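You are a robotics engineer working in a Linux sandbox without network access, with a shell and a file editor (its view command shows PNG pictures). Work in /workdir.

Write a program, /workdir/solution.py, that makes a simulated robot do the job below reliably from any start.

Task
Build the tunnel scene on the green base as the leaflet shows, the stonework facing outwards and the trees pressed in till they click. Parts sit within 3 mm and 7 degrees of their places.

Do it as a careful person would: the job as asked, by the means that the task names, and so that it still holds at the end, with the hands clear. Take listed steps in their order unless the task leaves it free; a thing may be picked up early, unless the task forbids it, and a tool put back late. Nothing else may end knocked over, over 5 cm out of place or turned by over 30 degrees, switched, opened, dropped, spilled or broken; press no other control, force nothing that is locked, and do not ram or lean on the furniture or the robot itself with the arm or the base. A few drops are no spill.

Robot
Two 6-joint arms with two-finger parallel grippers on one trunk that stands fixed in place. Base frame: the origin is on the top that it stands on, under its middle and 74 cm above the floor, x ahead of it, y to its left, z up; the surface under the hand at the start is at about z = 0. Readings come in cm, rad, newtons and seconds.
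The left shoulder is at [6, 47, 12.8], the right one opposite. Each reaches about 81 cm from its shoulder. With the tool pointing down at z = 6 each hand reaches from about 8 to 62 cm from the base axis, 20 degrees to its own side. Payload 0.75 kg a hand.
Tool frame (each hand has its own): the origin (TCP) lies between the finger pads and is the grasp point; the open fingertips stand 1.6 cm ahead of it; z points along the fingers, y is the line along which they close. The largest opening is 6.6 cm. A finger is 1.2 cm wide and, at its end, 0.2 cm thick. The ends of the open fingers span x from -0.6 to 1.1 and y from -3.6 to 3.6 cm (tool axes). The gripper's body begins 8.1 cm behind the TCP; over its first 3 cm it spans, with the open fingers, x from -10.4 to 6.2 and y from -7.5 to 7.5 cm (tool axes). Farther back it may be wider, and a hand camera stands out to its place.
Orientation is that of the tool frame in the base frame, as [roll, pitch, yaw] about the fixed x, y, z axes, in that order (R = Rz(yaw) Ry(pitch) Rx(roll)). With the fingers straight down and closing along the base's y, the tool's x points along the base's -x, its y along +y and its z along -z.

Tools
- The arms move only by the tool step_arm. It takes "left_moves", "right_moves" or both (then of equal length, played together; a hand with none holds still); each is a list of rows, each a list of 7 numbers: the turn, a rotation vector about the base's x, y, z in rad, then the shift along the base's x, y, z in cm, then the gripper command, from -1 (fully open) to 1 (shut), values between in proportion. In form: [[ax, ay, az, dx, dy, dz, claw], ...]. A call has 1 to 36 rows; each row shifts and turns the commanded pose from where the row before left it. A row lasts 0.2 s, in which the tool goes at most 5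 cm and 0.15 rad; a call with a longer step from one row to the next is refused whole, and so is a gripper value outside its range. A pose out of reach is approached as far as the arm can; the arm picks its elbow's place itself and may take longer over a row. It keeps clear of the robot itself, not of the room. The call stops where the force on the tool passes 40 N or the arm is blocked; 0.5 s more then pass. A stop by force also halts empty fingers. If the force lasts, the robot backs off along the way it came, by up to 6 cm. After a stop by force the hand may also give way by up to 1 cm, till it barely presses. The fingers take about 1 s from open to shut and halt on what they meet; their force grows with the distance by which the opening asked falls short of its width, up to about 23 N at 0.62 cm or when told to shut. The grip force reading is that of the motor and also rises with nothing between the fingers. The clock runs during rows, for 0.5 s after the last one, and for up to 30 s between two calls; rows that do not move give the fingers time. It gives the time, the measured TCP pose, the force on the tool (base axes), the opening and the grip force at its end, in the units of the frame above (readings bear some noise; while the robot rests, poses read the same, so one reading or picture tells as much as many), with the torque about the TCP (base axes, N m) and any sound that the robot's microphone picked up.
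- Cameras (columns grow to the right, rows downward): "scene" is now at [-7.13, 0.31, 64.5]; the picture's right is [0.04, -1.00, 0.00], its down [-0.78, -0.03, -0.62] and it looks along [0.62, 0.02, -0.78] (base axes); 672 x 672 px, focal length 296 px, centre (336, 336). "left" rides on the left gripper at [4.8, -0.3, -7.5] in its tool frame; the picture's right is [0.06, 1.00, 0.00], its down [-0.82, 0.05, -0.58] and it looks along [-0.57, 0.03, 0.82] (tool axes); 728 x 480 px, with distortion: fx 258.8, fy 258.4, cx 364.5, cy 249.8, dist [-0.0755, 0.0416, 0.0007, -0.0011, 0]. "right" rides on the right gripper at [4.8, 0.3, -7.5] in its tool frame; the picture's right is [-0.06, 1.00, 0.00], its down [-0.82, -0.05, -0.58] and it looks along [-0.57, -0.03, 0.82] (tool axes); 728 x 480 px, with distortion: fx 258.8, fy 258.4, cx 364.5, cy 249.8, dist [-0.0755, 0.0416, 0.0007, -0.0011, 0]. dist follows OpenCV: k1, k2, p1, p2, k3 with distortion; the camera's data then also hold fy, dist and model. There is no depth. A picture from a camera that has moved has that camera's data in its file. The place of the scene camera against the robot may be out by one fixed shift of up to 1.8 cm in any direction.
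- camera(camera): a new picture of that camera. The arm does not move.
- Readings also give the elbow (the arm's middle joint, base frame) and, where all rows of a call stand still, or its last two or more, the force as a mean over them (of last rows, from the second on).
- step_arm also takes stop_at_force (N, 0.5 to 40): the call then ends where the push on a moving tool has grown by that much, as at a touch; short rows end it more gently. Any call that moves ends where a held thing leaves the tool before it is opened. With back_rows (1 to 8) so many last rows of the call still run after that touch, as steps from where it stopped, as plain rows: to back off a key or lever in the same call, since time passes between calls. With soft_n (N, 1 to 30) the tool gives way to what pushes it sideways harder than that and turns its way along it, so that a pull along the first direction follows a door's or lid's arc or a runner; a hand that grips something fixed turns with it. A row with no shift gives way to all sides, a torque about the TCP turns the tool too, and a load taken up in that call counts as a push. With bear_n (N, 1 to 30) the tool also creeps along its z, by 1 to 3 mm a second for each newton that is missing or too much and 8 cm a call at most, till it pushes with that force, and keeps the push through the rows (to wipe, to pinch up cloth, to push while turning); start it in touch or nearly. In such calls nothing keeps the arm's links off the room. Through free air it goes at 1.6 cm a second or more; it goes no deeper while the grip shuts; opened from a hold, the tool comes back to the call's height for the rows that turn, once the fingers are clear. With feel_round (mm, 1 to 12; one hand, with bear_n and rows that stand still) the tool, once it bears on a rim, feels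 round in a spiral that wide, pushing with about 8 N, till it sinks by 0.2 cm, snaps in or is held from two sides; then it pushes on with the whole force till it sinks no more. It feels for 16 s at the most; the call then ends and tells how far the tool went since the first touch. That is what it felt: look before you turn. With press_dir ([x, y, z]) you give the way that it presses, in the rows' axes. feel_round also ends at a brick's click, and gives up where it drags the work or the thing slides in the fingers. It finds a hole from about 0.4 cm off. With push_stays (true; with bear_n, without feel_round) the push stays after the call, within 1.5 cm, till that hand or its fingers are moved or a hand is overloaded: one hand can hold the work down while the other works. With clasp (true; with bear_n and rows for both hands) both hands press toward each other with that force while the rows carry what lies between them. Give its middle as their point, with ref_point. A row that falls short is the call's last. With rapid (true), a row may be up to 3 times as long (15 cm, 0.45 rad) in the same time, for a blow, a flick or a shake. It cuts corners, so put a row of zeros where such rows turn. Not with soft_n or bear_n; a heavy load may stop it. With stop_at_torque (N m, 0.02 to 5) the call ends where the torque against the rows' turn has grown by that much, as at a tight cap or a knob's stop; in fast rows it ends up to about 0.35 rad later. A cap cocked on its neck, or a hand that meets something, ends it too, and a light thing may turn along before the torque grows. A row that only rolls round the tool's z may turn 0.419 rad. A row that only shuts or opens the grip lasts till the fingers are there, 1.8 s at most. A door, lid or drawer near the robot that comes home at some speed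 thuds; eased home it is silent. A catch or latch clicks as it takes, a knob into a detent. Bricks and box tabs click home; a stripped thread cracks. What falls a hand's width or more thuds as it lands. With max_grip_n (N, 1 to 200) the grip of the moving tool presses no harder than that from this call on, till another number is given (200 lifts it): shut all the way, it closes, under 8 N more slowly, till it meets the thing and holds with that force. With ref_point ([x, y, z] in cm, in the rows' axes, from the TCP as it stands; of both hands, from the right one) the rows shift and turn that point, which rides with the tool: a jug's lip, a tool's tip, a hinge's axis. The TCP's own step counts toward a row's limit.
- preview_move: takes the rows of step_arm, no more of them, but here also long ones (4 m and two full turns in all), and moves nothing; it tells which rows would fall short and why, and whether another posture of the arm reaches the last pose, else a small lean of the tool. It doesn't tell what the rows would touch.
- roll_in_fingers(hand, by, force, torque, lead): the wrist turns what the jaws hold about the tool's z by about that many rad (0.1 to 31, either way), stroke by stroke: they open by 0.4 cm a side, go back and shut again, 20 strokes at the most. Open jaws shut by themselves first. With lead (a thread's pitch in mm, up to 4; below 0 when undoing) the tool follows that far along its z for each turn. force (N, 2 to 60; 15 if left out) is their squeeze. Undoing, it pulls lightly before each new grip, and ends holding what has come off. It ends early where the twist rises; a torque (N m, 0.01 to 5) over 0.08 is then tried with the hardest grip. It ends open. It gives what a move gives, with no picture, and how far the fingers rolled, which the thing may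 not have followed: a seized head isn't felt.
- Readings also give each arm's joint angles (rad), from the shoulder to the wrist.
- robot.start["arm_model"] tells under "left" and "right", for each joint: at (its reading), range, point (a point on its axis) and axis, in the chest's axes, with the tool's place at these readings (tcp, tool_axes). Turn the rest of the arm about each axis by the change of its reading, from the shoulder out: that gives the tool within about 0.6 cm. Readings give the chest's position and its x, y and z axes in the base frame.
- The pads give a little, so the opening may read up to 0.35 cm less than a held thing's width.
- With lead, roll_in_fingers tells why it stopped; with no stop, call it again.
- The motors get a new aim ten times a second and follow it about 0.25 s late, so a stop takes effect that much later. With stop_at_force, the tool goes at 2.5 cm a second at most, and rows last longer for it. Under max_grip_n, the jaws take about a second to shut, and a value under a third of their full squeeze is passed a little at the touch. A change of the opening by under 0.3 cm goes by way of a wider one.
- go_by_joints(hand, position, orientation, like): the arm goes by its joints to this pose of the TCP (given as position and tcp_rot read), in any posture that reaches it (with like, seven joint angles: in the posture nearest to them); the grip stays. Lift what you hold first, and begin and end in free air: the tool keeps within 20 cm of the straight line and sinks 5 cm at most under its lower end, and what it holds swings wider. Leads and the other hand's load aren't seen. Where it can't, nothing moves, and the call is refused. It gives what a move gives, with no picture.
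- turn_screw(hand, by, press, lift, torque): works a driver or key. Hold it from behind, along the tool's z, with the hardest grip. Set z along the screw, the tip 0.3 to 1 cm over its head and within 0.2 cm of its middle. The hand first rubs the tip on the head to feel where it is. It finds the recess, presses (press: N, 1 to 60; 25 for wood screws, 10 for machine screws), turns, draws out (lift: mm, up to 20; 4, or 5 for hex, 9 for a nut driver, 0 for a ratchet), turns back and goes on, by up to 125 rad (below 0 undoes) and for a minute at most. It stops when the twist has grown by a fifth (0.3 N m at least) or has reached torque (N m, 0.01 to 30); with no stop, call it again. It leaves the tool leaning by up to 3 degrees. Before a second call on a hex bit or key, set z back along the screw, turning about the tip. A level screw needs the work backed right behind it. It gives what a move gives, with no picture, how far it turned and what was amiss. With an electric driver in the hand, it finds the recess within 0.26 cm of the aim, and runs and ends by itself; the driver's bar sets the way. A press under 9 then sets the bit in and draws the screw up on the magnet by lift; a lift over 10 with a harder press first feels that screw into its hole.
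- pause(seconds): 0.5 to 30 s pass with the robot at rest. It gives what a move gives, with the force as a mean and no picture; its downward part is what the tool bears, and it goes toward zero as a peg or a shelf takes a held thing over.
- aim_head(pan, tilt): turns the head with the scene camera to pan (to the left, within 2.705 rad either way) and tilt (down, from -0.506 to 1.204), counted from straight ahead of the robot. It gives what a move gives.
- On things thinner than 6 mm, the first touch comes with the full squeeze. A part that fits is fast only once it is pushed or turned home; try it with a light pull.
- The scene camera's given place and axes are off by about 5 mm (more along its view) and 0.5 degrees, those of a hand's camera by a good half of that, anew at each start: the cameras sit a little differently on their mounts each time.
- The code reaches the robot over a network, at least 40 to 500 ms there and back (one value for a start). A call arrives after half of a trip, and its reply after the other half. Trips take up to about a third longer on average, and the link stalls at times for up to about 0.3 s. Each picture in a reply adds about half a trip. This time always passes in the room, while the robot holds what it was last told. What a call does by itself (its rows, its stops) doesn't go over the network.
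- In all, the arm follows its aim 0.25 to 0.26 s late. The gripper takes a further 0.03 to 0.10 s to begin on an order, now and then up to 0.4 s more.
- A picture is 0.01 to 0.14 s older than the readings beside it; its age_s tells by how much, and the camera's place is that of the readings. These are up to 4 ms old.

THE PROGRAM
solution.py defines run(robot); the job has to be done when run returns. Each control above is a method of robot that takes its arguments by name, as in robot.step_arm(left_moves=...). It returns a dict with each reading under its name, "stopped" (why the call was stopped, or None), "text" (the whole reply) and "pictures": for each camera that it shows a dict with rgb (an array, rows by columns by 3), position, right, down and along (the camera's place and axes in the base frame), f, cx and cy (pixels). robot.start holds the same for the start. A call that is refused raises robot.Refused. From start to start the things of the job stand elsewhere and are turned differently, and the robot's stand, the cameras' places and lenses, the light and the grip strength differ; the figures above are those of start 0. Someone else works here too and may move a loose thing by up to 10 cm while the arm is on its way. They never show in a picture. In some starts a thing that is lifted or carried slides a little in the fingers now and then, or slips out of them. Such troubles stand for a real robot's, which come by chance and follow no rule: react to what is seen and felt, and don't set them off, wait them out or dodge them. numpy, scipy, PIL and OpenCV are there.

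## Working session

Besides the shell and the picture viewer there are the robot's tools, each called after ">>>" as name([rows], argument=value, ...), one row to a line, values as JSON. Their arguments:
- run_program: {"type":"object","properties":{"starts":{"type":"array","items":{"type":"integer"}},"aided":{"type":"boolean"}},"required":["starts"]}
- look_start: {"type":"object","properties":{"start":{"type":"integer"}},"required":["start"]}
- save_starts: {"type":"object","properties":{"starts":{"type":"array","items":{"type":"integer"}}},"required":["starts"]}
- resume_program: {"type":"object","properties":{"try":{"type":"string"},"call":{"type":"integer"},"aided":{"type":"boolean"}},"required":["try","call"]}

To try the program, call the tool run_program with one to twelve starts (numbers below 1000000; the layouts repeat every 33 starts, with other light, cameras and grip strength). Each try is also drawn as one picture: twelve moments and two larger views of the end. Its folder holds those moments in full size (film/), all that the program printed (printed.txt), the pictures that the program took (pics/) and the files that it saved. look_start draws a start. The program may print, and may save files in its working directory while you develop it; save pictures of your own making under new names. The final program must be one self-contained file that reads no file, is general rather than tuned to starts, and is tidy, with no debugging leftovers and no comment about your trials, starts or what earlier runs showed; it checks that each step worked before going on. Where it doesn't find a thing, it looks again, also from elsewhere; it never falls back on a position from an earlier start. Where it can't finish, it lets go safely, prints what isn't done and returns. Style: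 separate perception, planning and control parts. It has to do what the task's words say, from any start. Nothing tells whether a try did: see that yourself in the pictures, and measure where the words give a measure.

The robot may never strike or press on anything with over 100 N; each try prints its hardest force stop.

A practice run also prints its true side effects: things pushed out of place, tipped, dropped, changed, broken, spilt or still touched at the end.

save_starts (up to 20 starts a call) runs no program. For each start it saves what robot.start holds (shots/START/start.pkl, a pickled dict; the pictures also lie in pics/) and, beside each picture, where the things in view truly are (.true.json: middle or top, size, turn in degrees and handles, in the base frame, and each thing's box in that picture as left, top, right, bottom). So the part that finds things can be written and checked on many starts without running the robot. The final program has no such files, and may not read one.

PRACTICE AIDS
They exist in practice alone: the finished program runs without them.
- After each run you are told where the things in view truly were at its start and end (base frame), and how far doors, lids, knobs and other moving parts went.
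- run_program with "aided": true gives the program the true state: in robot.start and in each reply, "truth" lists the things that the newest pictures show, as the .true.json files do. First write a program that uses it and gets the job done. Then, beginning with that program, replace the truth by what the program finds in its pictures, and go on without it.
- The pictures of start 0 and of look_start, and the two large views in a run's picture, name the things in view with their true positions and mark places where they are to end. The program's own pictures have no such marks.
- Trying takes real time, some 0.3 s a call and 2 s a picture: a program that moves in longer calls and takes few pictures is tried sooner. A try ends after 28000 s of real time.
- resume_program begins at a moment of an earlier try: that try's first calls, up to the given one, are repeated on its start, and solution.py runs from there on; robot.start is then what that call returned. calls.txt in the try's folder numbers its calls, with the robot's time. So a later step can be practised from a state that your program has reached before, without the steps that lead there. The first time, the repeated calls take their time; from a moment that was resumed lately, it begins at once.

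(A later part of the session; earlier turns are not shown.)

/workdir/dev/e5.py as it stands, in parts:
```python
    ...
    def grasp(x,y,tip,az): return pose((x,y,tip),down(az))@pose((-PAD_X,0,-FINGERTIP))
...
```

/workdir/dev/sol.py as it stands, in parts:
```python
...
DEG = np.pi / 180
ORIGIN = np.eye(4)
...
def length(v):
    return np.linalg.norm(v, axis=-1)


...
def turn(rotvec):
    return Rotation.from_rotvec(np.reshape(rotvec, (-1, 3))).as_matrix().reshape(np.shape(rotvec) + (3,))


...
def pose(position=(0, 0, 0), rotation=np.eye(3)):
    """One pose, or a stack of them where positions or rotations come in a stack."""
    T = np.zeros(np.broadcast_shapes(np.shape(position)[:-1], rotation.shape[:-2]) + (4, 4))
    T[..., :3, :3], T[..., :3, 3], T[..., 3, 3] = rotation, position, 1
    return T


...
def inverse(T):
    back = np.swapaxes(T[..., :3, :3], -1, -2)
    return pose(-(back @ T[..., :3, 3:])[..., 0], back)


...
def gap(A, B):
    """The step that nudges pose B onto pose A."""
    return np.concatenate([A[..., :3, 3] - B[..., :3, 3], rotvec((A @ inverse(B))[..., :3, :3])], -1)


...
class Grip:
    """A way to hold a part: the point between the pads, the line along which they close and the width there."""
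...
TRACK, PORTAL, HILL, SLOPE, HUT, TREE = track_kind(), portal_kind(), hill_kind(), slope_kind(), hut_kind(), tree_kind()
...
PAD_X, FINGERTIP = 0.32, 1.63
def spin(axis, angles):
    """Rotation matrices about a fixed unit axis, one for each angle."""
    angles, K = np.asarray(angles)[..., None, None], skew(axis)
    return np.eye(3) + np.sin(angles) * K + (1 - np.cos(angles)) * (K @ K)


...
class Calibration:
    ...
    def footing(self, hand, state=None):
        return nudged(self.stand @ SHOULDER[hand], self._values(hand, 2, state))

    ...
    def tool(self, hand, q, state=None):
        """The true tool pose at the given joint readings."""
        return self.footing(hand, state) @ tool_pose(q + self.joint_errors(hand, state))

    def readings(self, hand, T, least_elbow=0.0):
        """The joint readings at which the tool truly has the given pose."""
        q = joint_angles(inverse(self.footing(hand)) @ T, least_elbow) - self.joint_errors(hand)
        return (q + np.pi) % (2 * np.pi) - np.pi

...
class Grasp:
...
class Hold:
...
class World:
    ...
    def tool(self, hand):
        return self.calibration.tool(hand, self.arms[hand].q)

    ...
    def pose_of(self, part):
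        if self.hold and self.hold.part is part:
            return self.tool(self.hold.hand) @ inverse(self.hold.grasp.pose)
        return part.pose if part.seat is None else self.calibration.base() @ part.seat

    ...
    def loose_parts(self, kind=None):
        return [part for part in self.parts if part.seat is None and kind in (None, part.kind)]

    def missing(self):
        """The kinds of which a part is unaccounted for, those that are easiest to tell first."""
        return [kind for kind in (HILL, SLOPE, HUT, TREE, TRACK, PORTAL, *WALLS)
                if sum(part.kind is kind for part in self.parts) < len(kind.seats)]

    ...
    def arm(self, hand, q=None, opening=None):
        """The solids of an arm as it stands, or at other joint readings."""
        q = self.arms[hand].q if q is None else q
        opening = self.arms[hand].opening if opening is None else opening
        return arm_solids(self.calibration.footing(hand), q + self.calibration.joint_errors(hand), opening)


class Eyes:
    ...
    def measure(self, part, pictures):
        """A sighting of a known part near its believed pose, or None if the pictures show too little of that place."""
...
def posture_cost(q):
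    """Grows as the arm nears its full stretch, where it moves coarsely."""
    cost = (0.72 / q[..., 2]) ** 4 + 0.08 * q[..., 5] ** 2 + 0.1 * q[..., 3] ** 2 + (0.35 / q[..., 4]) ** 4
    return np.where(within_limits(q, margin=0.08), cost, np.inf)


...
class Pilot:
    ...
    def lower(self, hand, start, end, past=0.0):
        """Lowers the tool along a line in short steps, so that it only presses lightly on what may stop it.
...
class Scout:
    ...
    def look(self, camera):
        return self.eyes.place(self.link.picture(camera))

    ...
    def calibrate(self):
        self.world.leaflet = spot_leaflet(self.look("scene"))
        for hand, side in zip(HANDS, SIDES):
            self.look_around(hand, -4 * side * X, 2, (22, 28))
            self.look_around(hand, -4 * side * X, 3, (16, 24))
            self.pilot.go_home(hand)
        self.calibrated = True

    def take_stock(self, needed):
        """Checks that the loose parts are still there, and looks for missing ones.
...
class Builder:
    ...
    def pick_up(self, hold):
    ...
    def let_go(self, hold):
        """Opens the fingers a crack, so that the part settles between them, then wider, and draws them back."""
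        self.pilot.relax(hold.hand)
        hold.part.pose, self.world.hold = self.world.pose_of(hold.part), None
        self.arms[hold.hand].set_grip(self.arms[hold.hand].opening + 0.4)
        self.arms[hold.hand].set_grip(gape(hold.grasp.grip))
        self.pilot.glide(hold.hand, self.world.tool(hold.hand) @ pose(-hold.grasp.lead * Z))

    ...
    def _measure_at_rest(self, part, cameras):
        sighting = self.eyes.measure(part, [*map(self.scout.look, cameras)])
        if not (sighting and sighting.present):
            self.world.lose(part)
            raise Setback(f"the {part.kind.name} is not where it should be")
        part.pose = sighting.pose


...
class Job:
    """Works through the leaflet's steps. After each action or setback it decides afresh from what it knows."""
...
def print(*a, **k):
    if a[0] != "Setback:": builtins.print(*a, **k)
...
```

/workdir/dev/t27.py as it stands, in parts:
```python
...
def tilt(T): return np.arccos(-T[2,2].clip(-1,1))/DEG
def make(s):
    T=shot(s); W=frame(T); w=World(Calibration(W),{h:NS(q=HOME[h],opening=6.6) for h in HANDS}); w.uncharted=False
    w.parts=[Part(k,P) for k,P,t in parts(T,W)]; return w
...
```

```bash
cd /workdir; cat src/h_job.py
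```

```text
# ======================================================================================
# Control: the job
# ======================================================================================

class Scout:
    """Takes the pictures that keep the belief about the world true."""

    SWEEP = [(0, 8, 0), (0, -12, 0)] + [(x * side, y, -2) for x, y in ((22, 8), (20, -14), (42, 10), (18, -32), (45, -10))
                                        for side in SIDES]

    def __init__(self, link, pilot):
        self.link, self.pilot, self.planner, self.world = link, pilot, pilot.planner, pilot.world
        self.eyes, self.calibrated, self.sought = Eyes(self.world), False, set()

    def look(self, camera):
        return self.eyes.place(self.link.picture(camera))

    def look_around(self, hand, place, count, distances=(16, 26), side=np.zeros(3)):
        """Pictures of a place from so many different directions, by choice on a given side of it."""
        pictures = []

        def dislike(toward):
            seen = sum(np.maximum(toward @ unit(picture.eye - place), 0) ** 4 for picture in pictures)
            return 8 * (toward[..., 2] - 0.72) ** 2 + 4 * seen - 5 * toward @ side

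        for _ in range(count):
            if self.pilot.travel(hand, (q for q, _ in self.planner.viewpoints(hand, place, distances, dislike))):
                pictures.append(self.look(hand))
        return pictures

    def visit(self, place, count, distances=(16, 26), side=np.zeros(3)):
        """Pictures of a place by the nearer hand, or by the other if that one finds no way."""
        for hand in sorted(HANDS, key=lambda hand: length(place - self.world.calibration.footing(hand)[:3, 3])):
            self.pilot.go_home(other(hand))
            if pictures := self.look_around(hand, place, count, distances, side):
                return pictures
        return []

    def calibrate(self):
        self.world.leaflet = spot_leaflet(self.look("scene"))
        for hand, side in zip(HANDS, SIDES):
            self.look_around(hand, -4 * side * X, 2, (22, 28))
            self.look_around(hand, -4 * side * X, 3, (16, 24))
            self.pilot.go_home(hand)
        self.calibrated = True

    def take_stock(self, needed):
        """Checks that the loose parts are still there, and looks for missing ones.

        The whole table is searched if the needed kind is missing, or anything that hasn't been sought before.
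        """
        world = self.world
        for hand in HANDS:
            self.pilot.go_home(hand)
        overview = self.look("scene")
        for part in world.loose_parts():
            if self.eyes.has_vanished(part, overview):
                world.lose(part)
        world.uncharted = True
        try:
            self._follow_up(overview, overview)
            for place in np.array(world.leads + self.SWEEP, float):
                if needed in world.missing() or set(world.missing()) - self.sought:
                    for picture in self.visit(place, 1, (26, 34)):
                        self._follow_up(picture, overview)
            world.leads, self.sought = [], set(world.missing())
        finally:
            world.uncharted = False

    def inspect(self):
        """Measures the seated parts from both ends of the tunnel, and those that seem amiss from closer by."""
        world, base = self.world, self.world.calibration.base()
        pictures = [picture for hand, side in zip(HANDS, SIDES) for picture in
                    self.look_around(hand, apply(base, (-4 * side, 0, 2)), 1, (18, 24), base[:3, :3] @ (-0.7 * side, -0.7, 0))]
        sightings = {part: self.eyes.measure(part, pictures) for part in world.parts if part.seat is not None}
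        for part, sighting in sightings.items():
            if sighting and not (sighting.present and sits_at(part.kind, sighting.pose, world.pose_of(part))):
                part.pose, part.seat = world.pose_of(part), None
                self.examine(part)

    def examine(self, part):
        """Measures a loose part on the base anew, from the side that faces away from the hill."""
        place = apply(part.pose, part.kind.shape.middle)
        side = unit((place - self.world.calibration.base()[:3, 3]) * (3, 1, 0))
        sighting = self.eyes.measure(part, self.visit(place, 2, (14, 24), side))
        if sighting and sighting.present:
            part.pose = sighting.pose
        elif sighting:
            self.world.lose(part)

    def _follow_up(self, picture, overview):
        """Looks closely at each place at which a picture hints at a missing part."""
        world, visited = self.world, []
        while world.missing() and len(visited) < 8 + len(world.parts):
            spots = [spot for spot in strange_spots(picture, world.solids(), world.missing())
                     if all(length(spot - seen) > 3 for seen in visited)]
            if not spots:
                break
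            visited.append(spots[0])
            self.eyes.discover(self.visit(spots[0], 2) + [overview], spots[0])


class Builder:
    """Carries one part from where it is to a station."""

    def __init__(self, link, scout):
        self.link, self.scout, self.pilot, self.planner = link, scout, scout.pilot, scout.planner
        self.world, self.eyes, self.arms = scout.world, scout.eyes, link.arms
        self.station = self.planned_base = None

    def pick_up(self, hold):
        hand, part, grasp, arm = hold.hand, hold.part, hold.grasp, self.arms[hold.hand]
        back, pad = pose(-grasp.lead * Z), (PAD_X, 0, FINGERTIP)
        self.pilot.go_home(other(hand))
        arm.set_grip(gape(grasp.grip))
        self.pilot.travel_to(hand, part.pose @ grasp.pose @ back)
        planned = part.pose
        self._measure_at_rest(part, [hand])
        if displacement(part.kind, part.pose, planned) > 0.6:
            raise Setback(f"the {part.kind.name} has shifted")
        goal = self.planner.off_the_ground(part.pose @ grasp.pose, gape(grasp.grip))
        self.pilot.trim(hand, goal @ back @ pose(0.6 * Z), pad, height_slack=0.3)
        self.pilot.glide(hand, goal, touching=True)
        self.pilot.trim(hand, goal, pad)
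        with suppress(Setback):
            arm.set_grip(0)
        if not fits(grasp.grip, arm.opening):
            self.let_go(hold)
            self.world.lose(part)
            raise Setback(f"the fingers didn't close on the {part.kind.name} as they should")
        miss = gap(inverse(part.pose @ grasp.pose) @ self.world.tool(hand), ORIGIN)
        hold.grasp = replace(grasp, pose=grasp.pose @ nudged(ORIGIN, miss * (1, 0, 1, 0, 1, 0)))
        self.world.hold = hold
        self.pilot.glide(hand, shifted(self.world.tool(hand), LIFT * Z), touching=True)

    def let_go(self, hold):
        """Opens the fingers a crack, so that the part settles between them, then wider, and draws them back."""
        self.pilot.relax(hold.hand)
        hold.part.pose, self.world.hold = self.world.pose_of(hold.part), None
        self.arms[hold.hand].set_grip(self.arms[hold.hand].opening + 0.4)
        self.arms[hold.hand].set_grip(gape(hold.grasp.grip))
        self.pilot.glide(hold.hand, self.world.tool(hold.hand) @ pose(-hold.grasp.lead * Z))

    def note_loss(self):
        """Counts the held part as missing if the fingers have shut past it."""
        hold = self.world.hold
        if hold and not fits(hold.grasp.grip, self.arms[hold.hand].opening):
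            self.arms[hold.hand].set_grip(0)
            if self.arms[hold.hand].opening < SHUT:
                self.world.lose(hold.part)

    def check_hold(self):
        """Measures how the part lies in the fingers; gives how far that is from the former belief."""
        hold = self.world.hold
        if self.arms[hold.hand].opening < SHUT:
            raise Setback(f"the {hold.part.kind.name} has left the fingers")
        believed, sighting = self.world.pose_of(hold.part), self.eyes.measure(hold.part, [*map(self.scout.look, HANDS)])
        if not (sighting and sighting.present):
            raise Setback(f"the {hold.part.kind.name} can't be made out in the hand")
        hold.grasp = replace(hold.grasp, pose=inverse(sighting.pose) @ self.world.tool(hold.hand))
        return displacement(hold.part.kind, sighting.pose, believed)

    def put_down(self, station):
        """Takes the held part to a station, lets go of it there and measures where it has come to rest."""
        hold, self.station, self.planned_base = self.world.hold, station, self.world.calibration.base()
        self.pilot.go_home(other(hold.hand))
        self.pilot.travel_to(hold.hand, self._tool_at(station.way_in[0]))
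        self.pilot.travel(other(hold.hand), self.planner.watch_posts(hold, station))
        if self.check_hold() > 0.8:
            raise Setback(f"the {hold.part.kind.name} has slipped in the fingers")
        if displacement(hold.part.kind, self._target(), station.pose) > 1:
            raise Setback("the base has been moved")
        above = self.world.tool(hold.hand)
        try:
            self._insert(hold)
        except Setback:
            self.pilot.glide(hold.hand, shifted(self.world.tool(hold.hand), TAB * Z), above, touching=True)
            raise
        self.let_go(hold)
        self.world.calibration.loosen_base(0.03)
        self._measure_at_rest(hold.part, HANDS)

    def abandon(self):
        """Lowers the held part by touch, at a free place if there is a way to one, and lets go."""
        hold, carry = self.world.hold, self.planner.carry_aside(self.world.hold.part)
        self.pilot.go_home(other(hold.hand))
        if carry:
            over = shifted(carry[1].pose, 3 * Z) @ hold.grasp.pose
            self.pilot.travel(hold.hand, [self.world.calibration.readings(hold.hand, over)])
        tool, corners = self.world.tool(hold.hand), apply(self.world.pose_of(hold.part), hold.part.kind.shape.corners)
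        self.pilot.lower(hold.hand, tool, shifted(tool, (TABLE_TOP - corners[:, 2].min()) * Z))
        self.let_go(hold)
        self.world.lose(hold.part)

    def straighten(self, part, upright):
        """Pushes a leaning plate upright with the tips of the shut fingers."""
        push = self.planner.righting_push(part, upright)
        if not push:
            raise Setback(f"there is no room to push the {part.kind.name} upright")
        hand, (above, beside, end) = push
        self.pilot.go_home(other(hand))
        self.arms[hand].set_grip(0)
        self.pilot.travel_to(hand, above)
        self.scout.look(hand)
        self.pilot.trim(hand, beside, (PAD_X, 0, FINGERTIP), height_slack=0.3)
        self.pilot.glide(hand, end, touching=True, pace=CREEP)
        part.pose = upright
        self.pilot.glide(hand, beside, above)
        self.pilot.go_home(hand)
        self.scout.examine(part)

    def _target(self):
        """The pose of the present station; one on the base goes along when that is pushed."""
        shift = ORIGIN if self.station.seat is None else self.world.calibration.base() @ inverse(self.planned_base)
        return shift @ self.station.pose

    def _tool_at(self, offset):
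        return shifted(self._target(), offset) @ self.world.hold.grasp.pose

    def _foot(self):
        """The held part's origin in the tool frame."""
        return inverse(self.world.hold.grasp.pose)[:3, 3]

    def _insert(self, hold):
        """Lines a part up over each narrow place of its way in, lowers it through and presses it home."""
        hand, kind, pilot, way_in, clicks = hold.hand, hold.part.kind, self.pilot, self.station.way_in, self.link.clicks
        pilot.trim(hand, self._tool_at(way_in[0]), self._foot(), height_slack=0.5)
        for above, gate in zip(way_in, way_in[1:]):
            arc, joints = pilot.shoulder_arc(hand, self._foot())
            hover = gate - CHAMFER * Z + (pilot.HOVER + CHAMFER) * arc
            if pilot.lower(hand, self._tool_at(above), self._tool_at(hover)) > 0.35 or self.check_hold() > 0.4:
                raise Setback(f"the {kind.name} has met something on its way in")
            pilot.trim(hand, self._tool_at(hover), self._foot(), height_slack=0.2)
            self.arms[hand].follow([self.arms[hand].q - (pilot.HOVER + 0.55) * joints], SLOW / 2, touching=True)
        if kind.clicks and self.station.seat is not None:
            self._press_till_click(hold, clicks)
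        else:
            self._press_home(hold)

    def _sink(self, hand):
        """Lowers the held part into its station, wiggling it where it sticks in the funnel."""
        for wiggles in range(3):
            if wiggles:
                self.pilot.wiggle(hand, self._tool_at(0), self._foot())
                self.world.calibration.loosen_base(0.1)
            if self.pilot.lower(hand, self._tool_at(Z), self._tool_at(0), past=0.25) < 0.13 or not self.station.way_in[-1][2]:
                return

    def _press_home(self, hold):
        kind = hold.part.kind
        slack = 0.4 if self.station.seat is None else kind.depth / 2 + 0.03
        for _ in range(2):
            self._sink(hold.hand)
            self.check_hold()
            now, target = self.world.pose_of(hold.part), self._target()
            rise = (apply(now, kind.shape.corners) - apply(target, kind.shape.corners))[:, 2].max()
            if rise < slack and displacement(kind, now, target) < 0.55:
                return
            if displacement(kind, now, target) > 0.9:
                break
        raise Setback(f"the {kind.name} hasn't gone in")

    def _press_till_click(self, hold, clicks):
        hand = hold.hand
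        if self.link.clicks == clicks:
            self._sink(hand)
        for push in (1.2, 2.0, 2.8):
            if self.link.clicks == clicks and self.check_hold() < 0.4:
                if displacement(hold.part.kind, self.world.pose_of(hold.part), self._target()) < 0.5:
                    self.pilot.glide(hand, self._tool_at(-push * Z), touching=True)
                    self.pilot.relax(hand)
        if self.link.clicks == clicks:
            raise Setback(f"the {hold.part.kind.name} hasn't clicked")
        self.world.clicked.append(self.station.seat)

    def _measure_at_rest(self, part, cameras):
        sighting = self.eyes.measure(part, [*map(self.scout.look, cameras)])
        if not (sighting and sighting.present):
            self.world.lose(part)
            raise Setback(f"the {part.kind.name} is not where it should be")
        part.pose = sighting.pose


def find_stand(link):
    """The rough pose of the robot in the world, or None if the base is nowhere to be seen."""
    for hand, arm in link.arms.items():
        with suppress(Setback):
            arm.follow([HOME[hand]], FAST)
    for pan, tilt in ((0, 1.0), (0.4, 0.9), (-0.4, 0.9)):
        link.robot.aim_head(pan=pan, tilt=tilt)
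        base, likeness = spot_base(link.picture("scene"), flat_pose(34, 0, -TABLE_TOP, -90 * DEG), 22, 30 * DEG)
        if likeness > 0.35:
            return inverse(base)
    return None


class Job:
    """Works through the leaflet's steps. After each action or setback it decides afresh from what it knows."""

    ACTIONS_PER_STEP = 24
    SETBACKS_PER_HOLD = 5

    def __init__(self, link, stand):
        self.world = World(Calibration(stand), link.arms)
        self.planner = Planner(self.world)
        self.pilot = Pilot(self.world, self.planner)
        self.scout = Scout(link, self.pilot)
        self.builder = Builder(link, self.scout)
        self.inspected, self.setbacks = True, Counter()

    def run(self):
        world, actions = self.world, Counter()
        while (world.open_steps() or not self.inspected) and max(actions.values(), default=0) < self.ACTIONS_PER_STEP:
            actions[len(world.open_steps())] += 1
            self._attempt(self._advance)
        for _ in range(3):
            self._attempt(self._withdraw)
        for kind, seat in world.open_steps():
            print(f"Not done: the {kind.name} at ({seat[0, 3]:.1f}, {seat[1, 3]:.1f}) cm from the middle of the base")

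    def _attempt(self, action):
        try:
            action()
        except Setback as setback:
            print("Setback:", setback)
            self.setbacks[self.world.hold] += 1
            self.world.calibration.loosen_base(0.1)

    def _advance(self):
        world = self.world
        self.builder.note_loss()
        kind, seat = (world.open_steps() or [(None, None)])[0]
        if not self.scout.calibrated:
            self.scout.calibrate()
        elif world.hold and self.setbacks[world.hold] >= self.SETBACKS_PER_HOLD:
            self.builder.abandon()
        elif world.hold:
            self._carry(kind, seat)
        elif not self.inspected and (kind is None or seat is kind.seats[0]):
            self.scout.inspect()
            self._note_seated()
            self.inspected = True
        else:
            self._fill(kind, seat)

    def _fill(self, kind, seat):
        upright = self.world.calibration.base() @ seat
        leaning = [part for part in self.world.loose_parts(kind) if leans_at(kind, part.pose, upright)]
        if leaning:
            self.builder.straighten(leaning[0], upright)
            self._note_seated()
        else:
            self.scout.take_stock(kind)
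            if not self._note_seated():
                self._carry(kind, seat)

    def _carry(self, kind, seat):
        carry = self.planner.next_carry(kind, seat)
        if not carry:
            raise Setback(f"no way is found to bring a {kind.name} to its seat")
        hold, station = carry
        if not self.world.hold:
            self.builder.pick_up(hold)
        self.builder.put_down(station)
        if station.seat is seat and not self._note_seated():
            self.scout.examine(hold.part)
            self._note_seated()

    def _note_seated(self):
        """Ticks off the next steps for which a part has been seen in the seat; tells whether there were any."""
        world, ticked = self.world, False
        for kind, seat in world.open_steps():
            parts = [part for part in world.loose_parts(kind) if sits_at(kind, part.pose, world.calibration.base() @ seat)]
            if not parts or kind.clicks and not any(seat is clicked for clicked in world.clicked):
                break
            parts[0].seat, self.inspected, ticked = seat, False, True
        return ticked

    def _withdraw(self):
        self.builder.note_loss()
        if self.world.hold:
            self.builder.abandon()
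        for hand in HANDS:
            self.pilot.go_home(hand)


def run(robot):
    link = Link(robot)
    stand = find_stand(link)
    if stand is None:
        print("Not done: the base is nowhere to be seen, so nothing is built.")
    else:
        Job(link, stand).run()
```

```bash
cd /workdir/dev; cat hooks.py mk.sh ed.py rp.py tr.py x_rock.py t27.py v1.py an1.py
```

```text
# ---------------------------------------------------------------- development hooks (never in the final file)
import pickle, time, traceback, resource
np.set_printoptions(precision=2, suppress=True, linewidth=200)
KINDS = [TRACK, PORTAL, *WALLS, HILL, SLOPE, HUT, TREE]
SHAPES = [k.shape for k in KINDS] + [BASE, BOARD, TABLE, LEAFLET, FINGERS[1], FINGERS[-1], PALM, UPPER_ARM_SHAPE, FOREARM_SHAPE, FOOT, MAST, CABLES, *ROOM_WALLS]
class D: log = []; n = 0; world = None; link = None; trace = None; stop_after = None
def pack(solids): return [(SHAPES.index(s), T) for s, T in solids]
def note(tag, **k): D.log.append(dict(tag=tag, t=D.link.readings["t"] if D.link else 0, **k))
def say(*a): print("%5.0f" % D.link.readings["t"], *a, file=D.trace, flush=True)
def wrap(owner, name, after=None, before=None):
    old = getattr(owner, name) if owner else globals()[name]
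    def new(*a, **k):
        if before: before(*a, **k)
        r = old(*a, **k)
        if after: after(r, *a, **k)
        return r
    setattr(owner, name, new) if owner else globals().__setitem__(name, new)
def sd(s): return s and {k: getattr(s, k) for k in ("pose", "agreement", "support", "spill", "pattern", "extent", "area", "present")}
def st(s): return "none" if not s else "agr %.2f sup %.2f spill %.2f pat %.2f ext %d" % (s.agreement, s.support, s.spill, s.pattern, s.extent)
def snapshot():
    w = D.world; c = w.calibration
    return dict(stand=c.stand, state=c.state.copy(), leaflet=w.leaflet, uncharted=w.uncharted, q={h: w.arms[h].q for h in HANDS}, opening={h: w.arms[h].opening for h in HANDS},
                parts=[(KINDS.index(p.kind), w.pose_of(p), None if p.seat is None else [x is p.seat for x in p.kind.seats].index(True)) for p in w.parts],
                hold=w.hold and (w.hold.hand, w.parts.index(w.hold.part), w.hold.part.kind.grips.index(w.hold.grasp.grip), w.hold.grasp.pose, w.hold.grasp.lead))
class Spy:
    def __init__(self, robot): self.robot, self.start, self.Refused, self.calls = robot, robot.start, robot.Refused, 0
    def __getattr__(self, name):
        def call(**k):
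            r = getattr(self.robot, name)(**k); self.calls += 1
            d = {a: b for a, b in r.items() if a not in ("pictures", "text") and (a != "truth" or name == "camera")}; D.text = r["text"]
            if name == "camera": D.n += 1; d["pic"] = {a: b for a, b in r["pictures"][k["camera"]].items() if a != "rgb"}
            note("call", name=name, args=k, reply=d, n=D.n, call=self.calls)
            if r.get("stopped") or r.get("heard"): say("   !!", r.get("heard"), r.get("stopped"))
            return r
        return call
def install():
    wrap(Link, "__init__", lambda r, s, robot: setattr(D, "link", s))
    wrap(World, "__init__", lambda r, s, *a: setattr(D, "world", s))
    wrap(Link, "picture", lambda p, *a: setattr(p, "n", D.n))
    def obs(f, s, p, shape, *a, **k): p.__dict__.setdefault("fits", []).append(({BASE: "base", BOARD: "board", JAWS: "jaws"}[shape], round(float(f.agreement), 2), int(f.extent)))
    wrap(Calibration, "observe", obs)
    def placed(p, *a): note("placed", n=p.n, name=p.name, pose=p.pose, white=p.white, robot=pack(p.robot_solids), fits=p.fits, world=snapshot()); say("      pic", p.n, p.name, p.eye, p.fits)
    wrap(Eyes, "place", placed)
    def measured(s, eyes, part, pictures):
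        e = D.world.pose_of(part); note("measure", part=D.world.parts.index(part), pics=[p.n for p in pictures], world=snapshot(), result=sd(s))
        say("   measure", part.kind.name, [p.n for p in pictures], st(s), s and gap(s.pose, e) * np.repeat([1, 57.3], 3))
    wrap(Eyes, "measure", measured)
    wrap(Eyes, "discover", None, lambda eyes, pictures, centre: (note("discover", pics=[p.n for p in pictures], centre=centre, world=snapshot()), say("discover", centre, [p.n for p in pictures])))
    wrap(None, "find_part", lambda s, kind, *a: s and say("   found", kind.name, s.pose[:3, 3], rotvec(s.pose[:3, :3]) * 57.3, st(s)))
    wrap(Eyes, "has_vanished", lambda r, eyes, part, p: r and say("VANISHED", part.kind.name, part.pose[:3, 3]))
    def carried(c, pl, kind, seat):
        note("plan", world=snapshot(), kind=KINDS.index(kind))
        say("plan", kind.name, seat[:2, 3], c and (c[0].hand, c[0].part.kind.grips.index(c[0].grasp.grip), "from", c[0].part.pose[:3, 3], "to", c[1].pose[:3, 3], "tilt %.0f" % (np.arccos(-(c[1].pose @ c[0].grasp.pose)[2, 2].clip(-1, 1)) * 57.3), "call", D.link.robot.calls))
    wrap(Planner, "next_carry", carried)
    def trimmed(r, s, hand, goal, point, **k):
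        miss = gap(goal @ pose(point), D.world.tool(hand) @ pose(point)); note("trim", miss=miss, moves=D.link.robot.calls - D.c0); say("      trim", D.link.robot.calls - D.c0, miss * np.repeat([1, 57.3], 3))
    wrap(Pilot, "trim", trimmed, lambda *a, **k: setattr(D, "c0", D.link.robot.calls))
    wrap(Pilot, "lower", lambda r, s, hand, a, b, **k: say("      lower", D.link.robot.calls - D.c0, gap(D.world.tool(hand), b)[:3], D.link.readings[hand + "_contact_force"]), lambda *a, **k: setattr(D, "c0", D.link.robot.calls))
    wrap(Arm, "follow", lambda r, s, path, pace, touching=False: note("follow", hand=s.hand, start=D.q0, goal=path[-1], end=s.q, touching=touching), lambda s, *a, **k: setattr(D, "q0", s.q))
    wrap(Arm, "set_grip", lambda r, s, o: say("      grip", s.hand, round(o, 2), s.opening))
    wrap(Setback, "__init__", lambda r, s, *a: (say("SETBACK", *a, D.text[:300].replace("\n", " ") * ("hasn't got to" in a[0])), note("setback", text=a[0])))
    wrap(Pilot, "wiggle", lambda r, s, hand, goal, point: say("      wiggle", gap(D.world.tool(hand) @ pose(point), goal @ pose(point))[:3]))
    wrap(World, "lose", None, lambda s, part: say("LOSE", part.kind.name))
    wrap(Scout, "inspect", None, lambda s: say("inspect"))
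    wrap(Scout, "examine", None, lambda s, part: say("EXAMINE", part.kind.name))
    wrap(Builder, "abandon", None, lambda s: say("ABANDON"))
    wrap(Builder, "straighten", None, lambda s, part, T: (say("STRAIGHTEN", part.kind.name, T[:3, 3], part.pose[:3, 2], "call", D.link.robot.calls), note("straighten", world=snapshot())))
import builtins
def print(*a, **k):
    if a[0] != "Setback:": builtins.print(*a, **k)
def verdict(robot):
    things = {}
    for cam in ("scene", "left", "right"):
        for t in robot.camera(camera=cam).get("truth", []): things[t["name"], tuple(t["centre"])] = t
    if not things: return
    b = [t for t in things.values() if "base" in t["name"]][0]; W = inverse(flat_pose(*b["centre"][:2], b["centre"][2] + 1.1, b["yaw"] * DEG)); bad = []
    for kind, seat in STEPS:
        cz = dict(zip(KINDS, (0.5, 3.0, 1.5, 1.5, 4.0, 2.75, 1.35, 2.7)))[kind]; per = 360 / kind.symmetry
        c = [(length(apply(W, t["centre"]) - apply(seat, cz * Z)), t["tilt"], abs((t["yaw"] - b["yaw"] - np.arctan2(seat[1, 0], seat[0, 0]) / DEG + per / 2) % per - per / 2) * (kind is not TREE)) for t in things.values() if kind.name in t["name"]]
        d, tilt, yaw = min(c, default=(99, 0, 0))
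        if d > 0.3 or tilt > 5 or yaw > 5: bad.append("%s %.2f t%d y%d" % (kind.name, d, tilt, yaw))
    print("VERDICT", bad or "OK"); say("VERDICT", bad or "OK")
main = run
def run(robot):
    D.trace = open("trace.txt", "w"); install(); note("start", reply={a: b for a, b in robot.start.items() if a != "pictures"})
    try: spy = Spy(robot); main(spy); verdict(spy)
    except Exception: print(traceback.format_exc()[-450:])
    finally:
        pickle.dump(D.log, open("log.pkl", "wb"))
        print(len([e for e in D.log if e["tag"] == "setback"]), "setbacks t %.0f cpu %.0f mem %d pics %d" % (D.link.readings["t"], time.process_time(), resource.getrusage(0).ru_maxrss / 1024, D.n))
#!/bin/sh
# builds dev/sol.py (src + hooks); "mk.sh run [extra.py]" also installs it as solution.py
cd /workdir && cat src/*.py dev/hooks.py > dev/sol.py
[ "$1" = run ] && cat dev/sol.py $2 > solution.py
exit 0
def sub(f,a,b):
    f='/workdir/src/'+[x for x in __import__('os').listdir('/workdir/src') if x.startswith(f)][0]
    s=open(f).read(); assert s.count(a)==1,(f,s.count(a),a); open(f,'w').write(s.replace(a,b))
"""replay helpers: rebuild pictures and worlds from a run's log"""
from dv import *
from truth import K,CZ,frame
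from types import SimpleNamespace as NS
import sol
class Run:
    def __init__(s,name):
        s.dir=name if name.startswith('/') else sorted(glob.glob('/workdir/runs/'+name.replace('_','_start')))[-1]; s.name=s.dir.split('/')[-1].replace('start','')
        s.log=pickle.load(open(s.dir+'/log.pkl','rb'))
        s.files={int(f.split('/')[-1].split('_')[0]):f for f in glob.glob(s.dir+'/pics/*.png')}
        fs=sorted(glob.glob(s.dir+'/pics/*.png'),key=lambda f:int(f.split('/')[-1].split('_')[0]))[3:]
        s.cam={e['n']:e for e in s.log if e['tag']=='call' and e['name']=='camera'}
        s.files=dict(zip(range(len(s.cam)-len(fs)+1,len(s.cam)+1),fs))
        s.placed={e['n']:e for e in s.log if e['tag']=='placed'}
        tr=s.log[0]['reply'].get('truth'); s.W=frame(tr) if tr else None
    def tag(s,t): return [e for e in s.log if e['tag']==t]
    def pic(s,n):
        e=s.placed[n]; assert e['name'] in s.files[n]; p=Picture(e['name'],{**s.cam[n]['reply']['pic'],'rgb':np.array(Image.open(s.files[n]).convert('RGB'))})
        p.n=n; p.pose=e['pose']; p.white=e['white']; p.robot_solids=[(SHAPES[i],T) for i,T in e['robot']]; return p
    def world(s,d):
        c=Calibration(d['stand']); c.state=d['state'].copy(); w=World(c,{h:NS(q=d['q'][h],opening=d['opening'][h]) for h in HANDS}); w.leaflet=d['leaflet']; w.uncharted=d['uncharted']
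        w.parts=[Part(KINDS[k],T,None if i is None else KINDS[k].seats[i]) for k,T,i in d['parts']]
        if d['hold']: h,i,g,T,l=d['hold']; w.hold=Hold(h,w.parts[i],Grasp(w.parts[i].kind.grips[min(g,len(w.parts[i].kind.grips)-1)],T,l))
        return w
    def truth(s,ns):
        """[(kind, centre in world, yaw in world, tilt)]"""
        out=[]
        for n in ns:
            for t in s.cam[n]['reply'].get('truth',[]):
                for k,kind in K.items():
                    c=apply(s.W,t['centre'])
                    if k in t['name'] and not any(o[0] is kind and length(o[1]-c)<.3 for o in out): out.append((kind,c,t['yaw']+90,t['tilt']))
        return out
    def err(s,kind,T,ns):
        c=apply(T,CZ[kind]*Z); L=[t for t in s.truth(ns) if t[0] is kind]
        if not L: return None
        t=min(L,key=lambda t:length(t[1]-c)); per=360/kind.symmetry; dy=(np.arctan2(T[1,0],T[0,0])/DEG-t[2]+per/2)%per-per/2
        return np.array([*(c-t[1]),dy*(kind is not TREE),np.arccos(T[2,2].clip(-1,1))/DEG-t[3]])
def runs(pat): 
    for d in sorted(glob.glob('/workdir/runs/'+pat.replace('_','_start')+('' if '_' in pat else '_*'))):
        if glob.glob(d+'/log.pkl'): yield Run(d)
def save(ims,cols,f='a'):
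    h,w=ims[0].shape[:2]; ims=ims+[0*ims[0]]*(-len(ims)%cols)
    Image.fromarray(np.vstack([np.hstack([cv2.resize(i,(w,h)) for i in ims[k:k+cols]]) for k in range(0,len(ims),cols)])).save(f'/workdir/v/{f}.png')
"""tr.py run t0 t1: trace with the truth beside each measure"""
from rp import *
import re
np.set_printoptions(precision=1)
R=Run(sys.argv[1]); t0,t1=map(float,sys.argv[2:4]); M={str(e['pics']):e for e in R.tag('measure')}
for l in open(R.dir+'/trace.txt'):
    if not t0<=float(l[:5])<=t1 or (' pic ' in l and len(sys.argv)<5): continue
    l=re.sub(r'\s+',' ',l).replace('array','')
    m=re.search(r'measure (.*?) (\[[\d, ]+\])',l)
    if m and R.W is not None:
        e=[e for e in R.tag('measure') if str(e['pics'])==m[2] and KINDS[e['world']['parts'][e['part']][0]].name==m[1]][0]; k,T,_=e['world']['parts'][e['part']]; L=[t for t in R.truth(e['pics']) if t[0] is KINDS[k]]
        l=re.sub(r'spill.*ext \d+','',l)
        if L: t=min(L,key=lambda t:length(t[1]-T[:3,3])); l+=' TRUE %s y%d t%d'%(t[1]-CZ[t[0]]*Z,t[2],t[3])
    print(l[:170])
def _r(self):
    w,pilot,b,link=self.world,self.pilot,self.builder,self.builder.link
    self.scout.calibrate(); self.scout.take_stock(None); print([k.name for k in w.missing()])
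    part=max(w.loose_parts(SLOPE),key=lambda p:min(length(p.pose[:3,3]-o.pose[:3,3]) for o in w.parts if o.kind is HILL)-20*(p.pose[2,2]<.997)); h='right'; arm=w.arms[h]
    for yaw,z in [(0,3.6),(0,4.3),(0,4.9),(22,4.3),(45,4.3),(67,4.3),(90,4.3),(90,4.9),(135,4.6),(0,5.4)]:
        g=Grip((0,-.2,z+.7),turn(yaw*DEG*Z)@X,2.3,0,.7,False); L=np.column_stack([np.cross(g.axis,-Z),g.axis,-Z])
        G=min([pose(g.point,L@spin(Z,a))@pose((-PAD_X,0,.7-FINGERTIP)) for a in (0,np.pi)],key=lambda G:posture_cost(w.calibration.readings(h,part.pose@G)))
        hold=Hold(h,part,Grasp(g,G,3.5))
        try:
            b.pick_up(hold); o=arm.opening; T=part.pose; a=w.pose_of(part); s=b.eyes.measure(part,[self.scout.look(h)])
            print(yaw,z,o,gap(s.pose,a)*np.repeat([1,57.3],3))
            pilot.lower(h,w.tool(h),T@hold.grasp.pose); b.let_go(hold); b._measure_at_rest(part,[h])
        except Setback as x: print(yaw,z,x)
Job.run=_r
def fits(g,o): return o>.3
from truth import *
from types import SimpleNamespace as NS
def tilt(T): return np.arccos(-T[2,2].clip(-1,1))/DEG
def make(s):
    T=shot(s); W=frame(T); w=World(Calibration(W),{h:NS(q=HOME[h],opening=6.6) for h in HANDS}); w.uncharted=False
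    w.parts=[Part(k,P) for k,P,t in parts(T,W)]; return w
def step(w,pl,kind,seat,verbose=False,watch=True):
    line=[]; hops=[]; worst=0
    for hop in range(5):
        for h in HANDS: w.arms[h].q=HOME[h]; w.arms[h].opening=6.6
        c=pl.next_carry(kind,seat)
        if not c: line.append('NONE'); break
        hold,st=c; h=hold.hand; A=w.arms[h]; G=hold.part.pose@hold.grasp.pose; A.opening=gape(hold.grasp.grip)
        qs=w.calibration.readings(h,np.array([G,st.pose@hold.grasp.pose])); worst=max(worst,posture_cost(qs).max())
        hops.append('%s%d(%d,%d|%.2f)'%(h[0],hold.part.kind.grips.index(hold.grasp.grip),tilt(G),tilt(st.pose@hold.grasp.pose),qs[:,2].min()))
        if pl.route(h,w.calibration.readings(h,G@pose(-hold.grasp.lead*Z))) is None: line.append('NOROUTE1')
        w.hold=hold; A.q=w.calibration.readings(h,shifted(G,LIFT*Z)); A.opening=hold.grasp.grip.width
        q=w.calibration.readings(h,shifted(st.pose@hold.grasp.pose,st.way_in[0]))
        if pl.route(h,q) is None: line.append('NOROUTE2')
        A.q=q
        if watch:
            v=pl.watch_posts(hold,st)
            if not v: line.append('NOWATCH')
            elif all(pl.route(other(h),x) is None for x in v[:8]): line.append('NOROUTE3')
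        w.hold=None; hold.part.pose=st.pose
        if st.seat is seat: hold.part.seat=seat; break
    else: line.append('LOOP')
    if line or verbose or len(hops)>1 or worst>2.5: return '%s%d '%(kind.name[:5],[x is seat for x in kind.seats].index(True))+'+'.join(hops)+' '+' '.join(line)
def play(s,verbose=False):
    w=make(s); pl=Planner(w); t0=time.time(); out=[step(w,pl,kind,seat,verbose) for kind,seat in STEPS]
    print(s,inverse(w.calibration.stand)[:2,3].round(),len(w.parts),'%.0fs'%(time.time()-t0),'; '.join(filter(None,out)),flush=True)
if __name__=='__main__':
    for s in eval(sys.argv[1]): play(s,len(sys.argv)>2)
"""v1.py run pic [pic...]: fitted outline in the measure that used that picture"""
from rp import *
R=Run(sys.argv[1]); ims=[]
for n in map(int,sys.argv[2:]):
    e=[e for e in R.tag('measure') if n in e['pics']][0]; w=R.world(e['world']); part=w.parts[e['part']]; sh=part.kind.shape; T=e['result']['pose'] if e['result'] else w.pose_of(part)
    for k in e['pics']:
        p=R.pic(k); ims+=[show(p,it,apply(T,sh.middle),sh.radius*1.15,330,solids=w.solids(but=part),gam=.65) for it in ([],[(sh,T)])]
save(ims,4)
"""measurement errors against truth"""
from rp import *
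np.set_printoptions(precision=2,floatmode='fixed',sign=' ')
from collections import defaultdict
E=defaultdict(list)
for R in [r for a in sys.argv[1:] for r in runs(a)]:
    for e in R.tag('measure'):
        kind=KINDS[e['world']['parts'][e['part']][0]]; s=e['result']
        if not s: continue
        er=R.err(kind,s['pose'],e['pics'])
        if er is None: continue
        stage='held' if e['world']['hold'] else 'pre' if len(e['pics'])==1 else 'post'
        E[kind.name[-5:],stage].append([*er,s['agreement'],s['support']])
        if length(er[:3])>.25 or abs(er[3:]).max()>3.5: print(R.name,e['pics'],kind.name,stage,er,'%.2f %.2f'%(s['agreement'],s['support']))
for k in sorted(E): a=np.array(E[k]); print('%6s %4s %3d'%(*k,len(a)),'med',np.median(a[:,:5],0),'sd',a[:,:5].std(0),'min',a[:,5:].min(0))
```

```bash
cd /workdir/dev; cat truth.py dv.py; cat > /tmp/s.py <<'E'
from t27 import *
for s in range(33):
    w=make(s); f=w.calibration.footing('right')[:3,3]
    print(s,[(int(length((p.pose[:3,3]-f)[:2])),int(min(length(p.pose[:3,3]-o.pose[:3,3]) for o in w.parts if o is not p)),int(tilt(p.pose@pose(rotation=spin(X,np.pi))))) for p in w.parts if p.kind is SLOPE],end='; ')
E
./mk.sh; PYTHONPATH=. python /tmp/s.py
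```

```text
from dv import *
K={'track':TRACK,'portal':PORTAL,'left-hand':WALLS[1],'right-hand':WALLS[0],'hill':HILL,'slope':SLOPE,'hut':HUT,'tree':TREE}
CZ={TRACK:0.5,PORTAL:3.0,WALLS[0]:1.5,WALLS[1]:1.5,HILL:4.0,SLOPE:2.75,HUT:1.35,TREE:2.7}
def frame(things):
    b=[t for t in things if 'base' in t['name']][0]; return inverse(flat_pose(*b['centre'][:2],3.3,-90*DEG))
def parts(things,W):
    """tilt direction is unknown: guessed"""
    out=[]
    for t in things:
        for k,kind in K.items():
            if k in t['name']: out.append((kind,W@pose(t['centre'],turn(t['yaw']*DEG*Z)@turn(t['tilt']*DEG*(Y if kind is HILL else X)))@pose(-CZ[kind]*Z),t['tilt']))
    return out
def shot(s):
    T=[]
    for c in ('scene','left','right'):
        T+=[t for t in json.load(open(f'/workdir/shots/{s}/pics/000_{c}.true.json'))['things'] if not any(u['centre']==t['centre'] for u in T)]
    return T
"""offline helpers on top of the built solution"""
import sys,pickle,glob,json,time; sys.path[:0]=['/workdir/dev']
from sol import *
from mont import mont
from PIL import Image
np.set_printoptions(precision=3,suppress=True,linewidth=190)
def img(p,gam=0.8): return np.clip(255*(np.maximum(np.sqrt(p.light)-8,0)/255)**gam,0,255).astype(np.uint8)
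def show(p,items=(),c=None,r=6,n=330,scale=1.0,solids=None,gam=0.8):
    items=list(items)
    if c is None:
        o=cv2.resize(img(p,gam),None,fx=scale,fy=scale,interpolation=cv2.INTER_AREA); f=lambda P:(p.project(P)+0.5)*scale-0.5
    else:
        c=np.array(c,float); z=unit(c-p.eye); x=unit(np.cross(z,Z+1e-3*Y)); y=np.cross(z,x); g=np.linspace(-r,r,n); G=c+g[None,:,None]*x+g[:,None,None]*y
        o=cv2.remap(img(p,gam),p.project(G.reshape(-1,3)).reshape(n,n,2).astype(np.float32),None,cv2.INTER_CUBIC)
        def f(P): Q=P-p.eye; Q=Q*(np.linalg.norm(c-p.eye)/(Q@z))[:,None]; return (np.c_[Q@x,Q@y]+r)/(2*r)*(n-1)
    for k,(sh,T) in enumerate(items):
        i,_=p.outline(sh,T,items[:k]+items[k+1:] if solids is None else solids)
        for u in np.clip(f(apply(T,sh.points[i])),-99,9999): cv2.circle(o,tuple(np.round(u*16).astype(int).tolist()),8,(255,0,255),-1,cv2.LINE_AA,4)
    return oTraceback (most recent call last):
  File "/tmp/s.py", line 1, in <module>
    from t27 import *
  File "/workdir/dev/t27.py", line 1, in <module>
    from truth import *
  File "/workdir/dev/truth.py", line 1, in <module>
    from dv import *
  File "/workdir/dev/dv.py", line 3, in <module>
    from sol import *
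  File "/workdir/dev/sol.py", line 15, in <module>
    import cv2
ModuleNotFoundError: No module named 'cv2'
```

```bash
cd /workdir/dev; echo $PYTHONPATH; cat > py <<'E'
#!/bin/sh
PYTHONPATH=/workdir/dev:$PYTHONPATH exec python "$@"
E
chmod +x py; ./py /tmp/s.py
```

```text
0 [(36, 9, 0), (36, 19, 0)]; 1 [(14, 9, 0), (23, 9, 0)]; 2 [(34, 9, 0), (23, 12, 0)]; 3 [(44, 13, 0), (33, 11, 0)]; 4 [(33, 9, 0), (35, 9, 3)]; 5 [(33, 7, 0), (42, 20, 33)]; 6 [(37, 9, 0), (48, 12, 7)]; 7 [(42, 11, 0), (31, 11, 0)]; 8 [(25, 8, 0), (33, 8, 0)]; 9 [(27, 12, 0), (21, 9, 0)]; 10 [(38, 12, 0), (27, 10, 26)]; 11 [(43, 14, 0), (35, 11, 0)]; 12 [(40, 10, 0), (29, 12, 22)]; 13 [(23, 12, 0), (43, 9, 6)]; 14 [(48, 13, 0), (35, 13, 0)]; 15 [(34, 11, 0), (23, 10, 0)]; 16 [(44, 10, 0), (44, 9, 0)]; 17 [(19, 9, 0), (32, 12, 0)]; 18 [(26, 11, 4), (35, 14, 0)]; 19 [(22, 12, 0), (34, 11, 0)]; 20 [(32, 8, 0), (44, 12, 0)]; 21 [(32, 12, 0), (31, 8, 0)]; 22 [(39, 11, 0), (29, 7, 0)]; 23 [(30, 10, 0), (27, 10, 0)]; 24 [(46, 8, 0), (35, 10, 0)]; 25 [(37, 11, 0), (20, 10, 0)]; 26 [(40, 10, 0), (34, 10, 15)]; 27 [(30, 10, 0), (34, 8, 0)]; 28 [(36, 11, 0), (33, 9, 0)]; 29 [(16, 16, 0), (29, 8, 0)]; 30 [(20, 8, 0), (30, 13, 0)]; 31 [(27, 8, 0), (38, 11, 34)]; 32 [(44, 8, 0), (32, 9, 0)]; 
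```

```bash
cd /workdir/dev; cat > x_rock.py <<'E'
def _r(self):
    w,pilot,b,link=self.world,self.pilot,self.builder,self.builder.link
    self.scout.calibrate(); self.scout.take_stock(None); print([k.name for k in w.missing()]); h='right'; arm=w.arms[h]; f=w.calibration.footing(h)[:3,3]
    part=max(w.loose_parts(SLOPE),key=lambda p:min(length(p.pose[:3,3]-o.pose[:3,3]) for o in w.parts if o is not p)-.5*abs(length((p.pose[:3,3]-f)[:2])-35))
    for yaw,z in [(0,3.6),(0,4.3),(0,4.9),(22,4.3),(45,4.3),(67,4.3),(90,4.3),(90,4.9),(135,4.6),(0,5.4)]:
        g=Grip((0,-.2,z+.7),turn(yaw*DEG*Z)@X,2.3,0,.7,False); L=np.column_stack([np.cross(g.axis,-Z),g.axis,-Z]); SLOPE.grips.append(g)
        G=min([pose(g.point,L@spin(Z,a))@pose((-PAD_X,0,.7-FINGERTIP)) for a in (0,np.pi)],key=lambda G:posture_cost(w.calibration.readings(h,part.pose@G)))
        hold=Hold(h,part,Grasp(g,G,3.5))
        try:
            b.pick_up(hold); o=arm.opening; T=part.pose; a=w.pose_of(part); s=b.eyes.measure(part,[self.scout.look(h)])
            print(yaw,z,o,gap(inverse(a)@s.pose,ORIGIN)*np.repeat([1,57.3],3))
            pilot.lower(h,w.tool(h),T@hold.grasp.pose); b.let_go(hold); b._measure_at_rest(part,[h])
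        except Setback as x: print(yaw,z,x)
Job.run=_r
def fits(g,o): return o>.3
def verdict(r): pass
E
./mk.sh run dev/x_rock.py
```

```text
(no output)
```

>>> run_program(starts=[0,18], aided=true)

```text
start 0: the program ran to its end; ended at 179 s after 70 calls; force stops 0; side effects: none; picture: runs/015_start0/film.png
truly, at the start (base frame, cm): scenic base middle [39.1, -0.5, 2.2], turned -90.0 degrees; double track middle [23.2, -0.5, 2.3], turned -90.0 degrees; painted portal middle [48.0, 24.0, 5.3], turned -90.0 degrees; painted left-hand wall middle [38.0, 28.0, 3.8], turned -90.0 degrees; painted right-hand wall middle [38.0, 20.0, 3.8], turned -90.0 degrees; grassy slope middle [31.5, -21.0, 4.6], turned -90.0 degrees; double track middle [23.2, -24.5, 2.3], turned -90.0 degrees; painted portal middle [43.0, 24.0, 5.3], turned -90.0 degrees; painted left-hand wall middle [33.0, 28.0, 3.8], turned -90.0 degrees; painted right-hand wall middle [33.0, 20.0, 3.8], turned -90.0 degrees; grassy slope middle [41.3, -39.9, 3.5], turned -8.0 degrees; hollow hill middle [40.8, -20.1, 5.9], turned -89.0 degrees; lineside hut middle [17.5, -19.5, 1.4], turned -29.0 degrees; model tree middle [17.4, 34.6, 3.5], turned -137.0 degrees; model tree middle [16.8, -8.2, 3.5], turned -97.0 degrees; model tree middle [17.6, 17.2, 3.5], turned -16.0 degrees
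truly, at the end (base frame, cm): scenic base middle [39.1, -0.5, 2.2], turned -90.0 degrees; double track middle [23.2, -0.5, 2.3], turned -90.0 degrees; painted portal middle [48.0, 24.0, 5.3], turned -90.0 degrees; painted left-hand wall middle [38.0, 28.0, 3.8], turned -90.0 degrees; painted right-hand wall middle [38.0, 20.0, 3.8], turned -90.0 degrees; grassy slope middle [31.5, -21.0, 4.6], turned -90.0 degrees; double track middle [23.2, -24.5, 2.3], turned -90.0 degrees; painted portal middle [43.0, 24.0, 5.3], turned -90.0 degrees; painted left-hand wall middle [33.0, 28.0, 3.8], turned -90.0 degrees; painted right-hand wall middle [33.0, 20.0, 3.8], turned -90.0 degrees; grassy slope middle [50.2, -38.3, 3.5], turned -7.0 degrees; hollow hill middle [40.8, -20.1, 5.9], turned -89.0 degrees; lineside hut middle [17.5, -19.5, 1.4], turned -29.0 degrees; model tree middle [17.4, 34.6, 3.5], turned -137.0 degrees; model tree middle [16.8, -8.2, 3.5], turned -97.0 degrees; model tree middle [17.6, 17.2, 3.5], turned -16.0 degrees
[]
0 3.6 the slope is not where it should be
d=0.7, flat=False), Grip(point=(0, -0.2, 5.0), axis=array([1., 0., 0.]), width=2.3, cost=0, beyond=0.7, flat=False)], rests=[array([0., 0., 1.]), array([1., 0., 0.]), array([-1., -0., -0.]), array([-0., -1., -0.])], perches=(), symmetry=1, pattern=None, clicks=False), pose=array([[ 0.14, -0.99, -0.01, 39.49],
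       [ 0.99,  0.14, -0.  ,  2.27],
       [ 0.  , -0.01,  1.  , -2.51],
       [ 0.  ,  0.  ,  0.  ,  1.  ]]), seat=None) is not in list

1 setbacks t 179 cpu 22 mem 150 pics 31

start 18: the program ran to its end; ended at 448 s after 242 calls; force stops 0; side effects: none; picture: runs/015_start18/film.png
truly, at the start (base frame, cm): scenic base middle [29.1, -0.5, 2.2], turned -90.0 degrees; double track middle [13.2, -0.5, 2.3], turned -90.0 degrees; painted portal middle [38.0, 24.0, 5.3], turned -90.0 degrees; painted left-hand wall middle [28.0, 28.0, 3.8], turned -90.0 degrees; painted right-hand wall middle [28.0, 20.0, 3.8], turned -90.0 degrees; grassy slope middle [31.4, -37.3, 3.7], turned 128.0 degrees; double track middle [13.2, -24.5, 2.3], turned -90.0 degrees; painted portal middle [33.0, 24.0, 5.3], turned -90.0 degrees; painted left-hand wall middle [23.0, 28.0, 3.8], turned -90.0 degrees; painted right-hand wall middle [23.0, 20.0, 3.8], turned -90.0 degrees; grassy slope middle [32.4, -23.2, 4.6], turned -29.0 degrees; hollow hill middle [43.1, -36.0, 5.3], turned 20.0 degrees; lineside hut middle [6.8, -16.1, 1.4], turned -126.0 degrees; model tree middle [4.9, 8.4, 3.5], turned 168.0 degrees; model tree middle [16.3, 36.3, 3.5], turned 21.0 degrees; model tree middle [7.2, 15.6, 3.5], turned -17.0 degrees
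truly, at the end (base frame, cm): scenic base middle [29.1, -0.5, 2.2], turned -90.0 degrees; double track middle [13.2, -0.5, 2.3], turned -90.0 degrees; painted portal middle [38.0, 24.0, 5.3], turned -90.0 degrees; painted left-hand wall middle [28.0, 28.0, 3.8], turned -90.0 degrees; painted right-hand wall middle [28.0, 20.0, 3.8], turned -90.0 degrees; grassy slope middle [31.4, -37.4, 3.7], turned 128.0 degrees; double track middle [13.2, -24.5, 2.3], turned -90.0 degrees; painted portal middle [33.0, 24.0, 5.3], turned -90.0 degrees; painted left-hand wall middle [23.0, 28.0, 3.8], turned -90.0 degrees; painted right-hand wall middle [23.0, 20.0, 3.8], turned -90.0 degrees; grassy slope middle [30.4, -22.0, 4.6], turned -31.0 degrees; hollow hill middle [43.1, -36.0, 5.3], turned 20.0 degrees; lineside hut middle [6.8, -16.1, 1.4], turned -126.0 degrees; model tree middle [4.9, 8.4, 3.5], turned 168.0 degrees; model tree middle [16.3, 36.3, 3.5], turned 21.0 degrees; model tree middle [7.2, 15.6, 3.5], turned -17.0 degrees
[]
0 3.6 2.15 [-0.    0.05 -0.03  0.07 -0.01 -0.01]
0 4.3 2.15 [ 0.02  0.03  0.03 -0.04  0.01 -0.24]
0 4.9 2.15 [-0.02  0.04  0.01 -0.01  0.25 -0.22]
22 4.3 2.1 [ 0.01  0.01  0.02 -0.03  0.24 -0.21]
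45 4.3 2.12 [ 0.03  0.08  0.    0.28 -0.23 -0.26]
67 4.3 2.15 [ 0.02  0.04  0.    0.27 -0.33 -0.02]
90 4.3 2.08 [ 0.01  0.03 -0.    0.24  0.12 -0.12]
90 4.9 2.08 [ 0.03  0.03 -0.01  0.17 -0.06 -0.12]
135 4.6 2.12 [ 0.03  0.04  0.02  0.19 -0.07 -0.06]
0 5.4 stopped in row 7 (right hand): the held thing left the tool; the commanded pose is now the measured one
1 setbacks t 448 cpu 34 mem 153 pics 59
```

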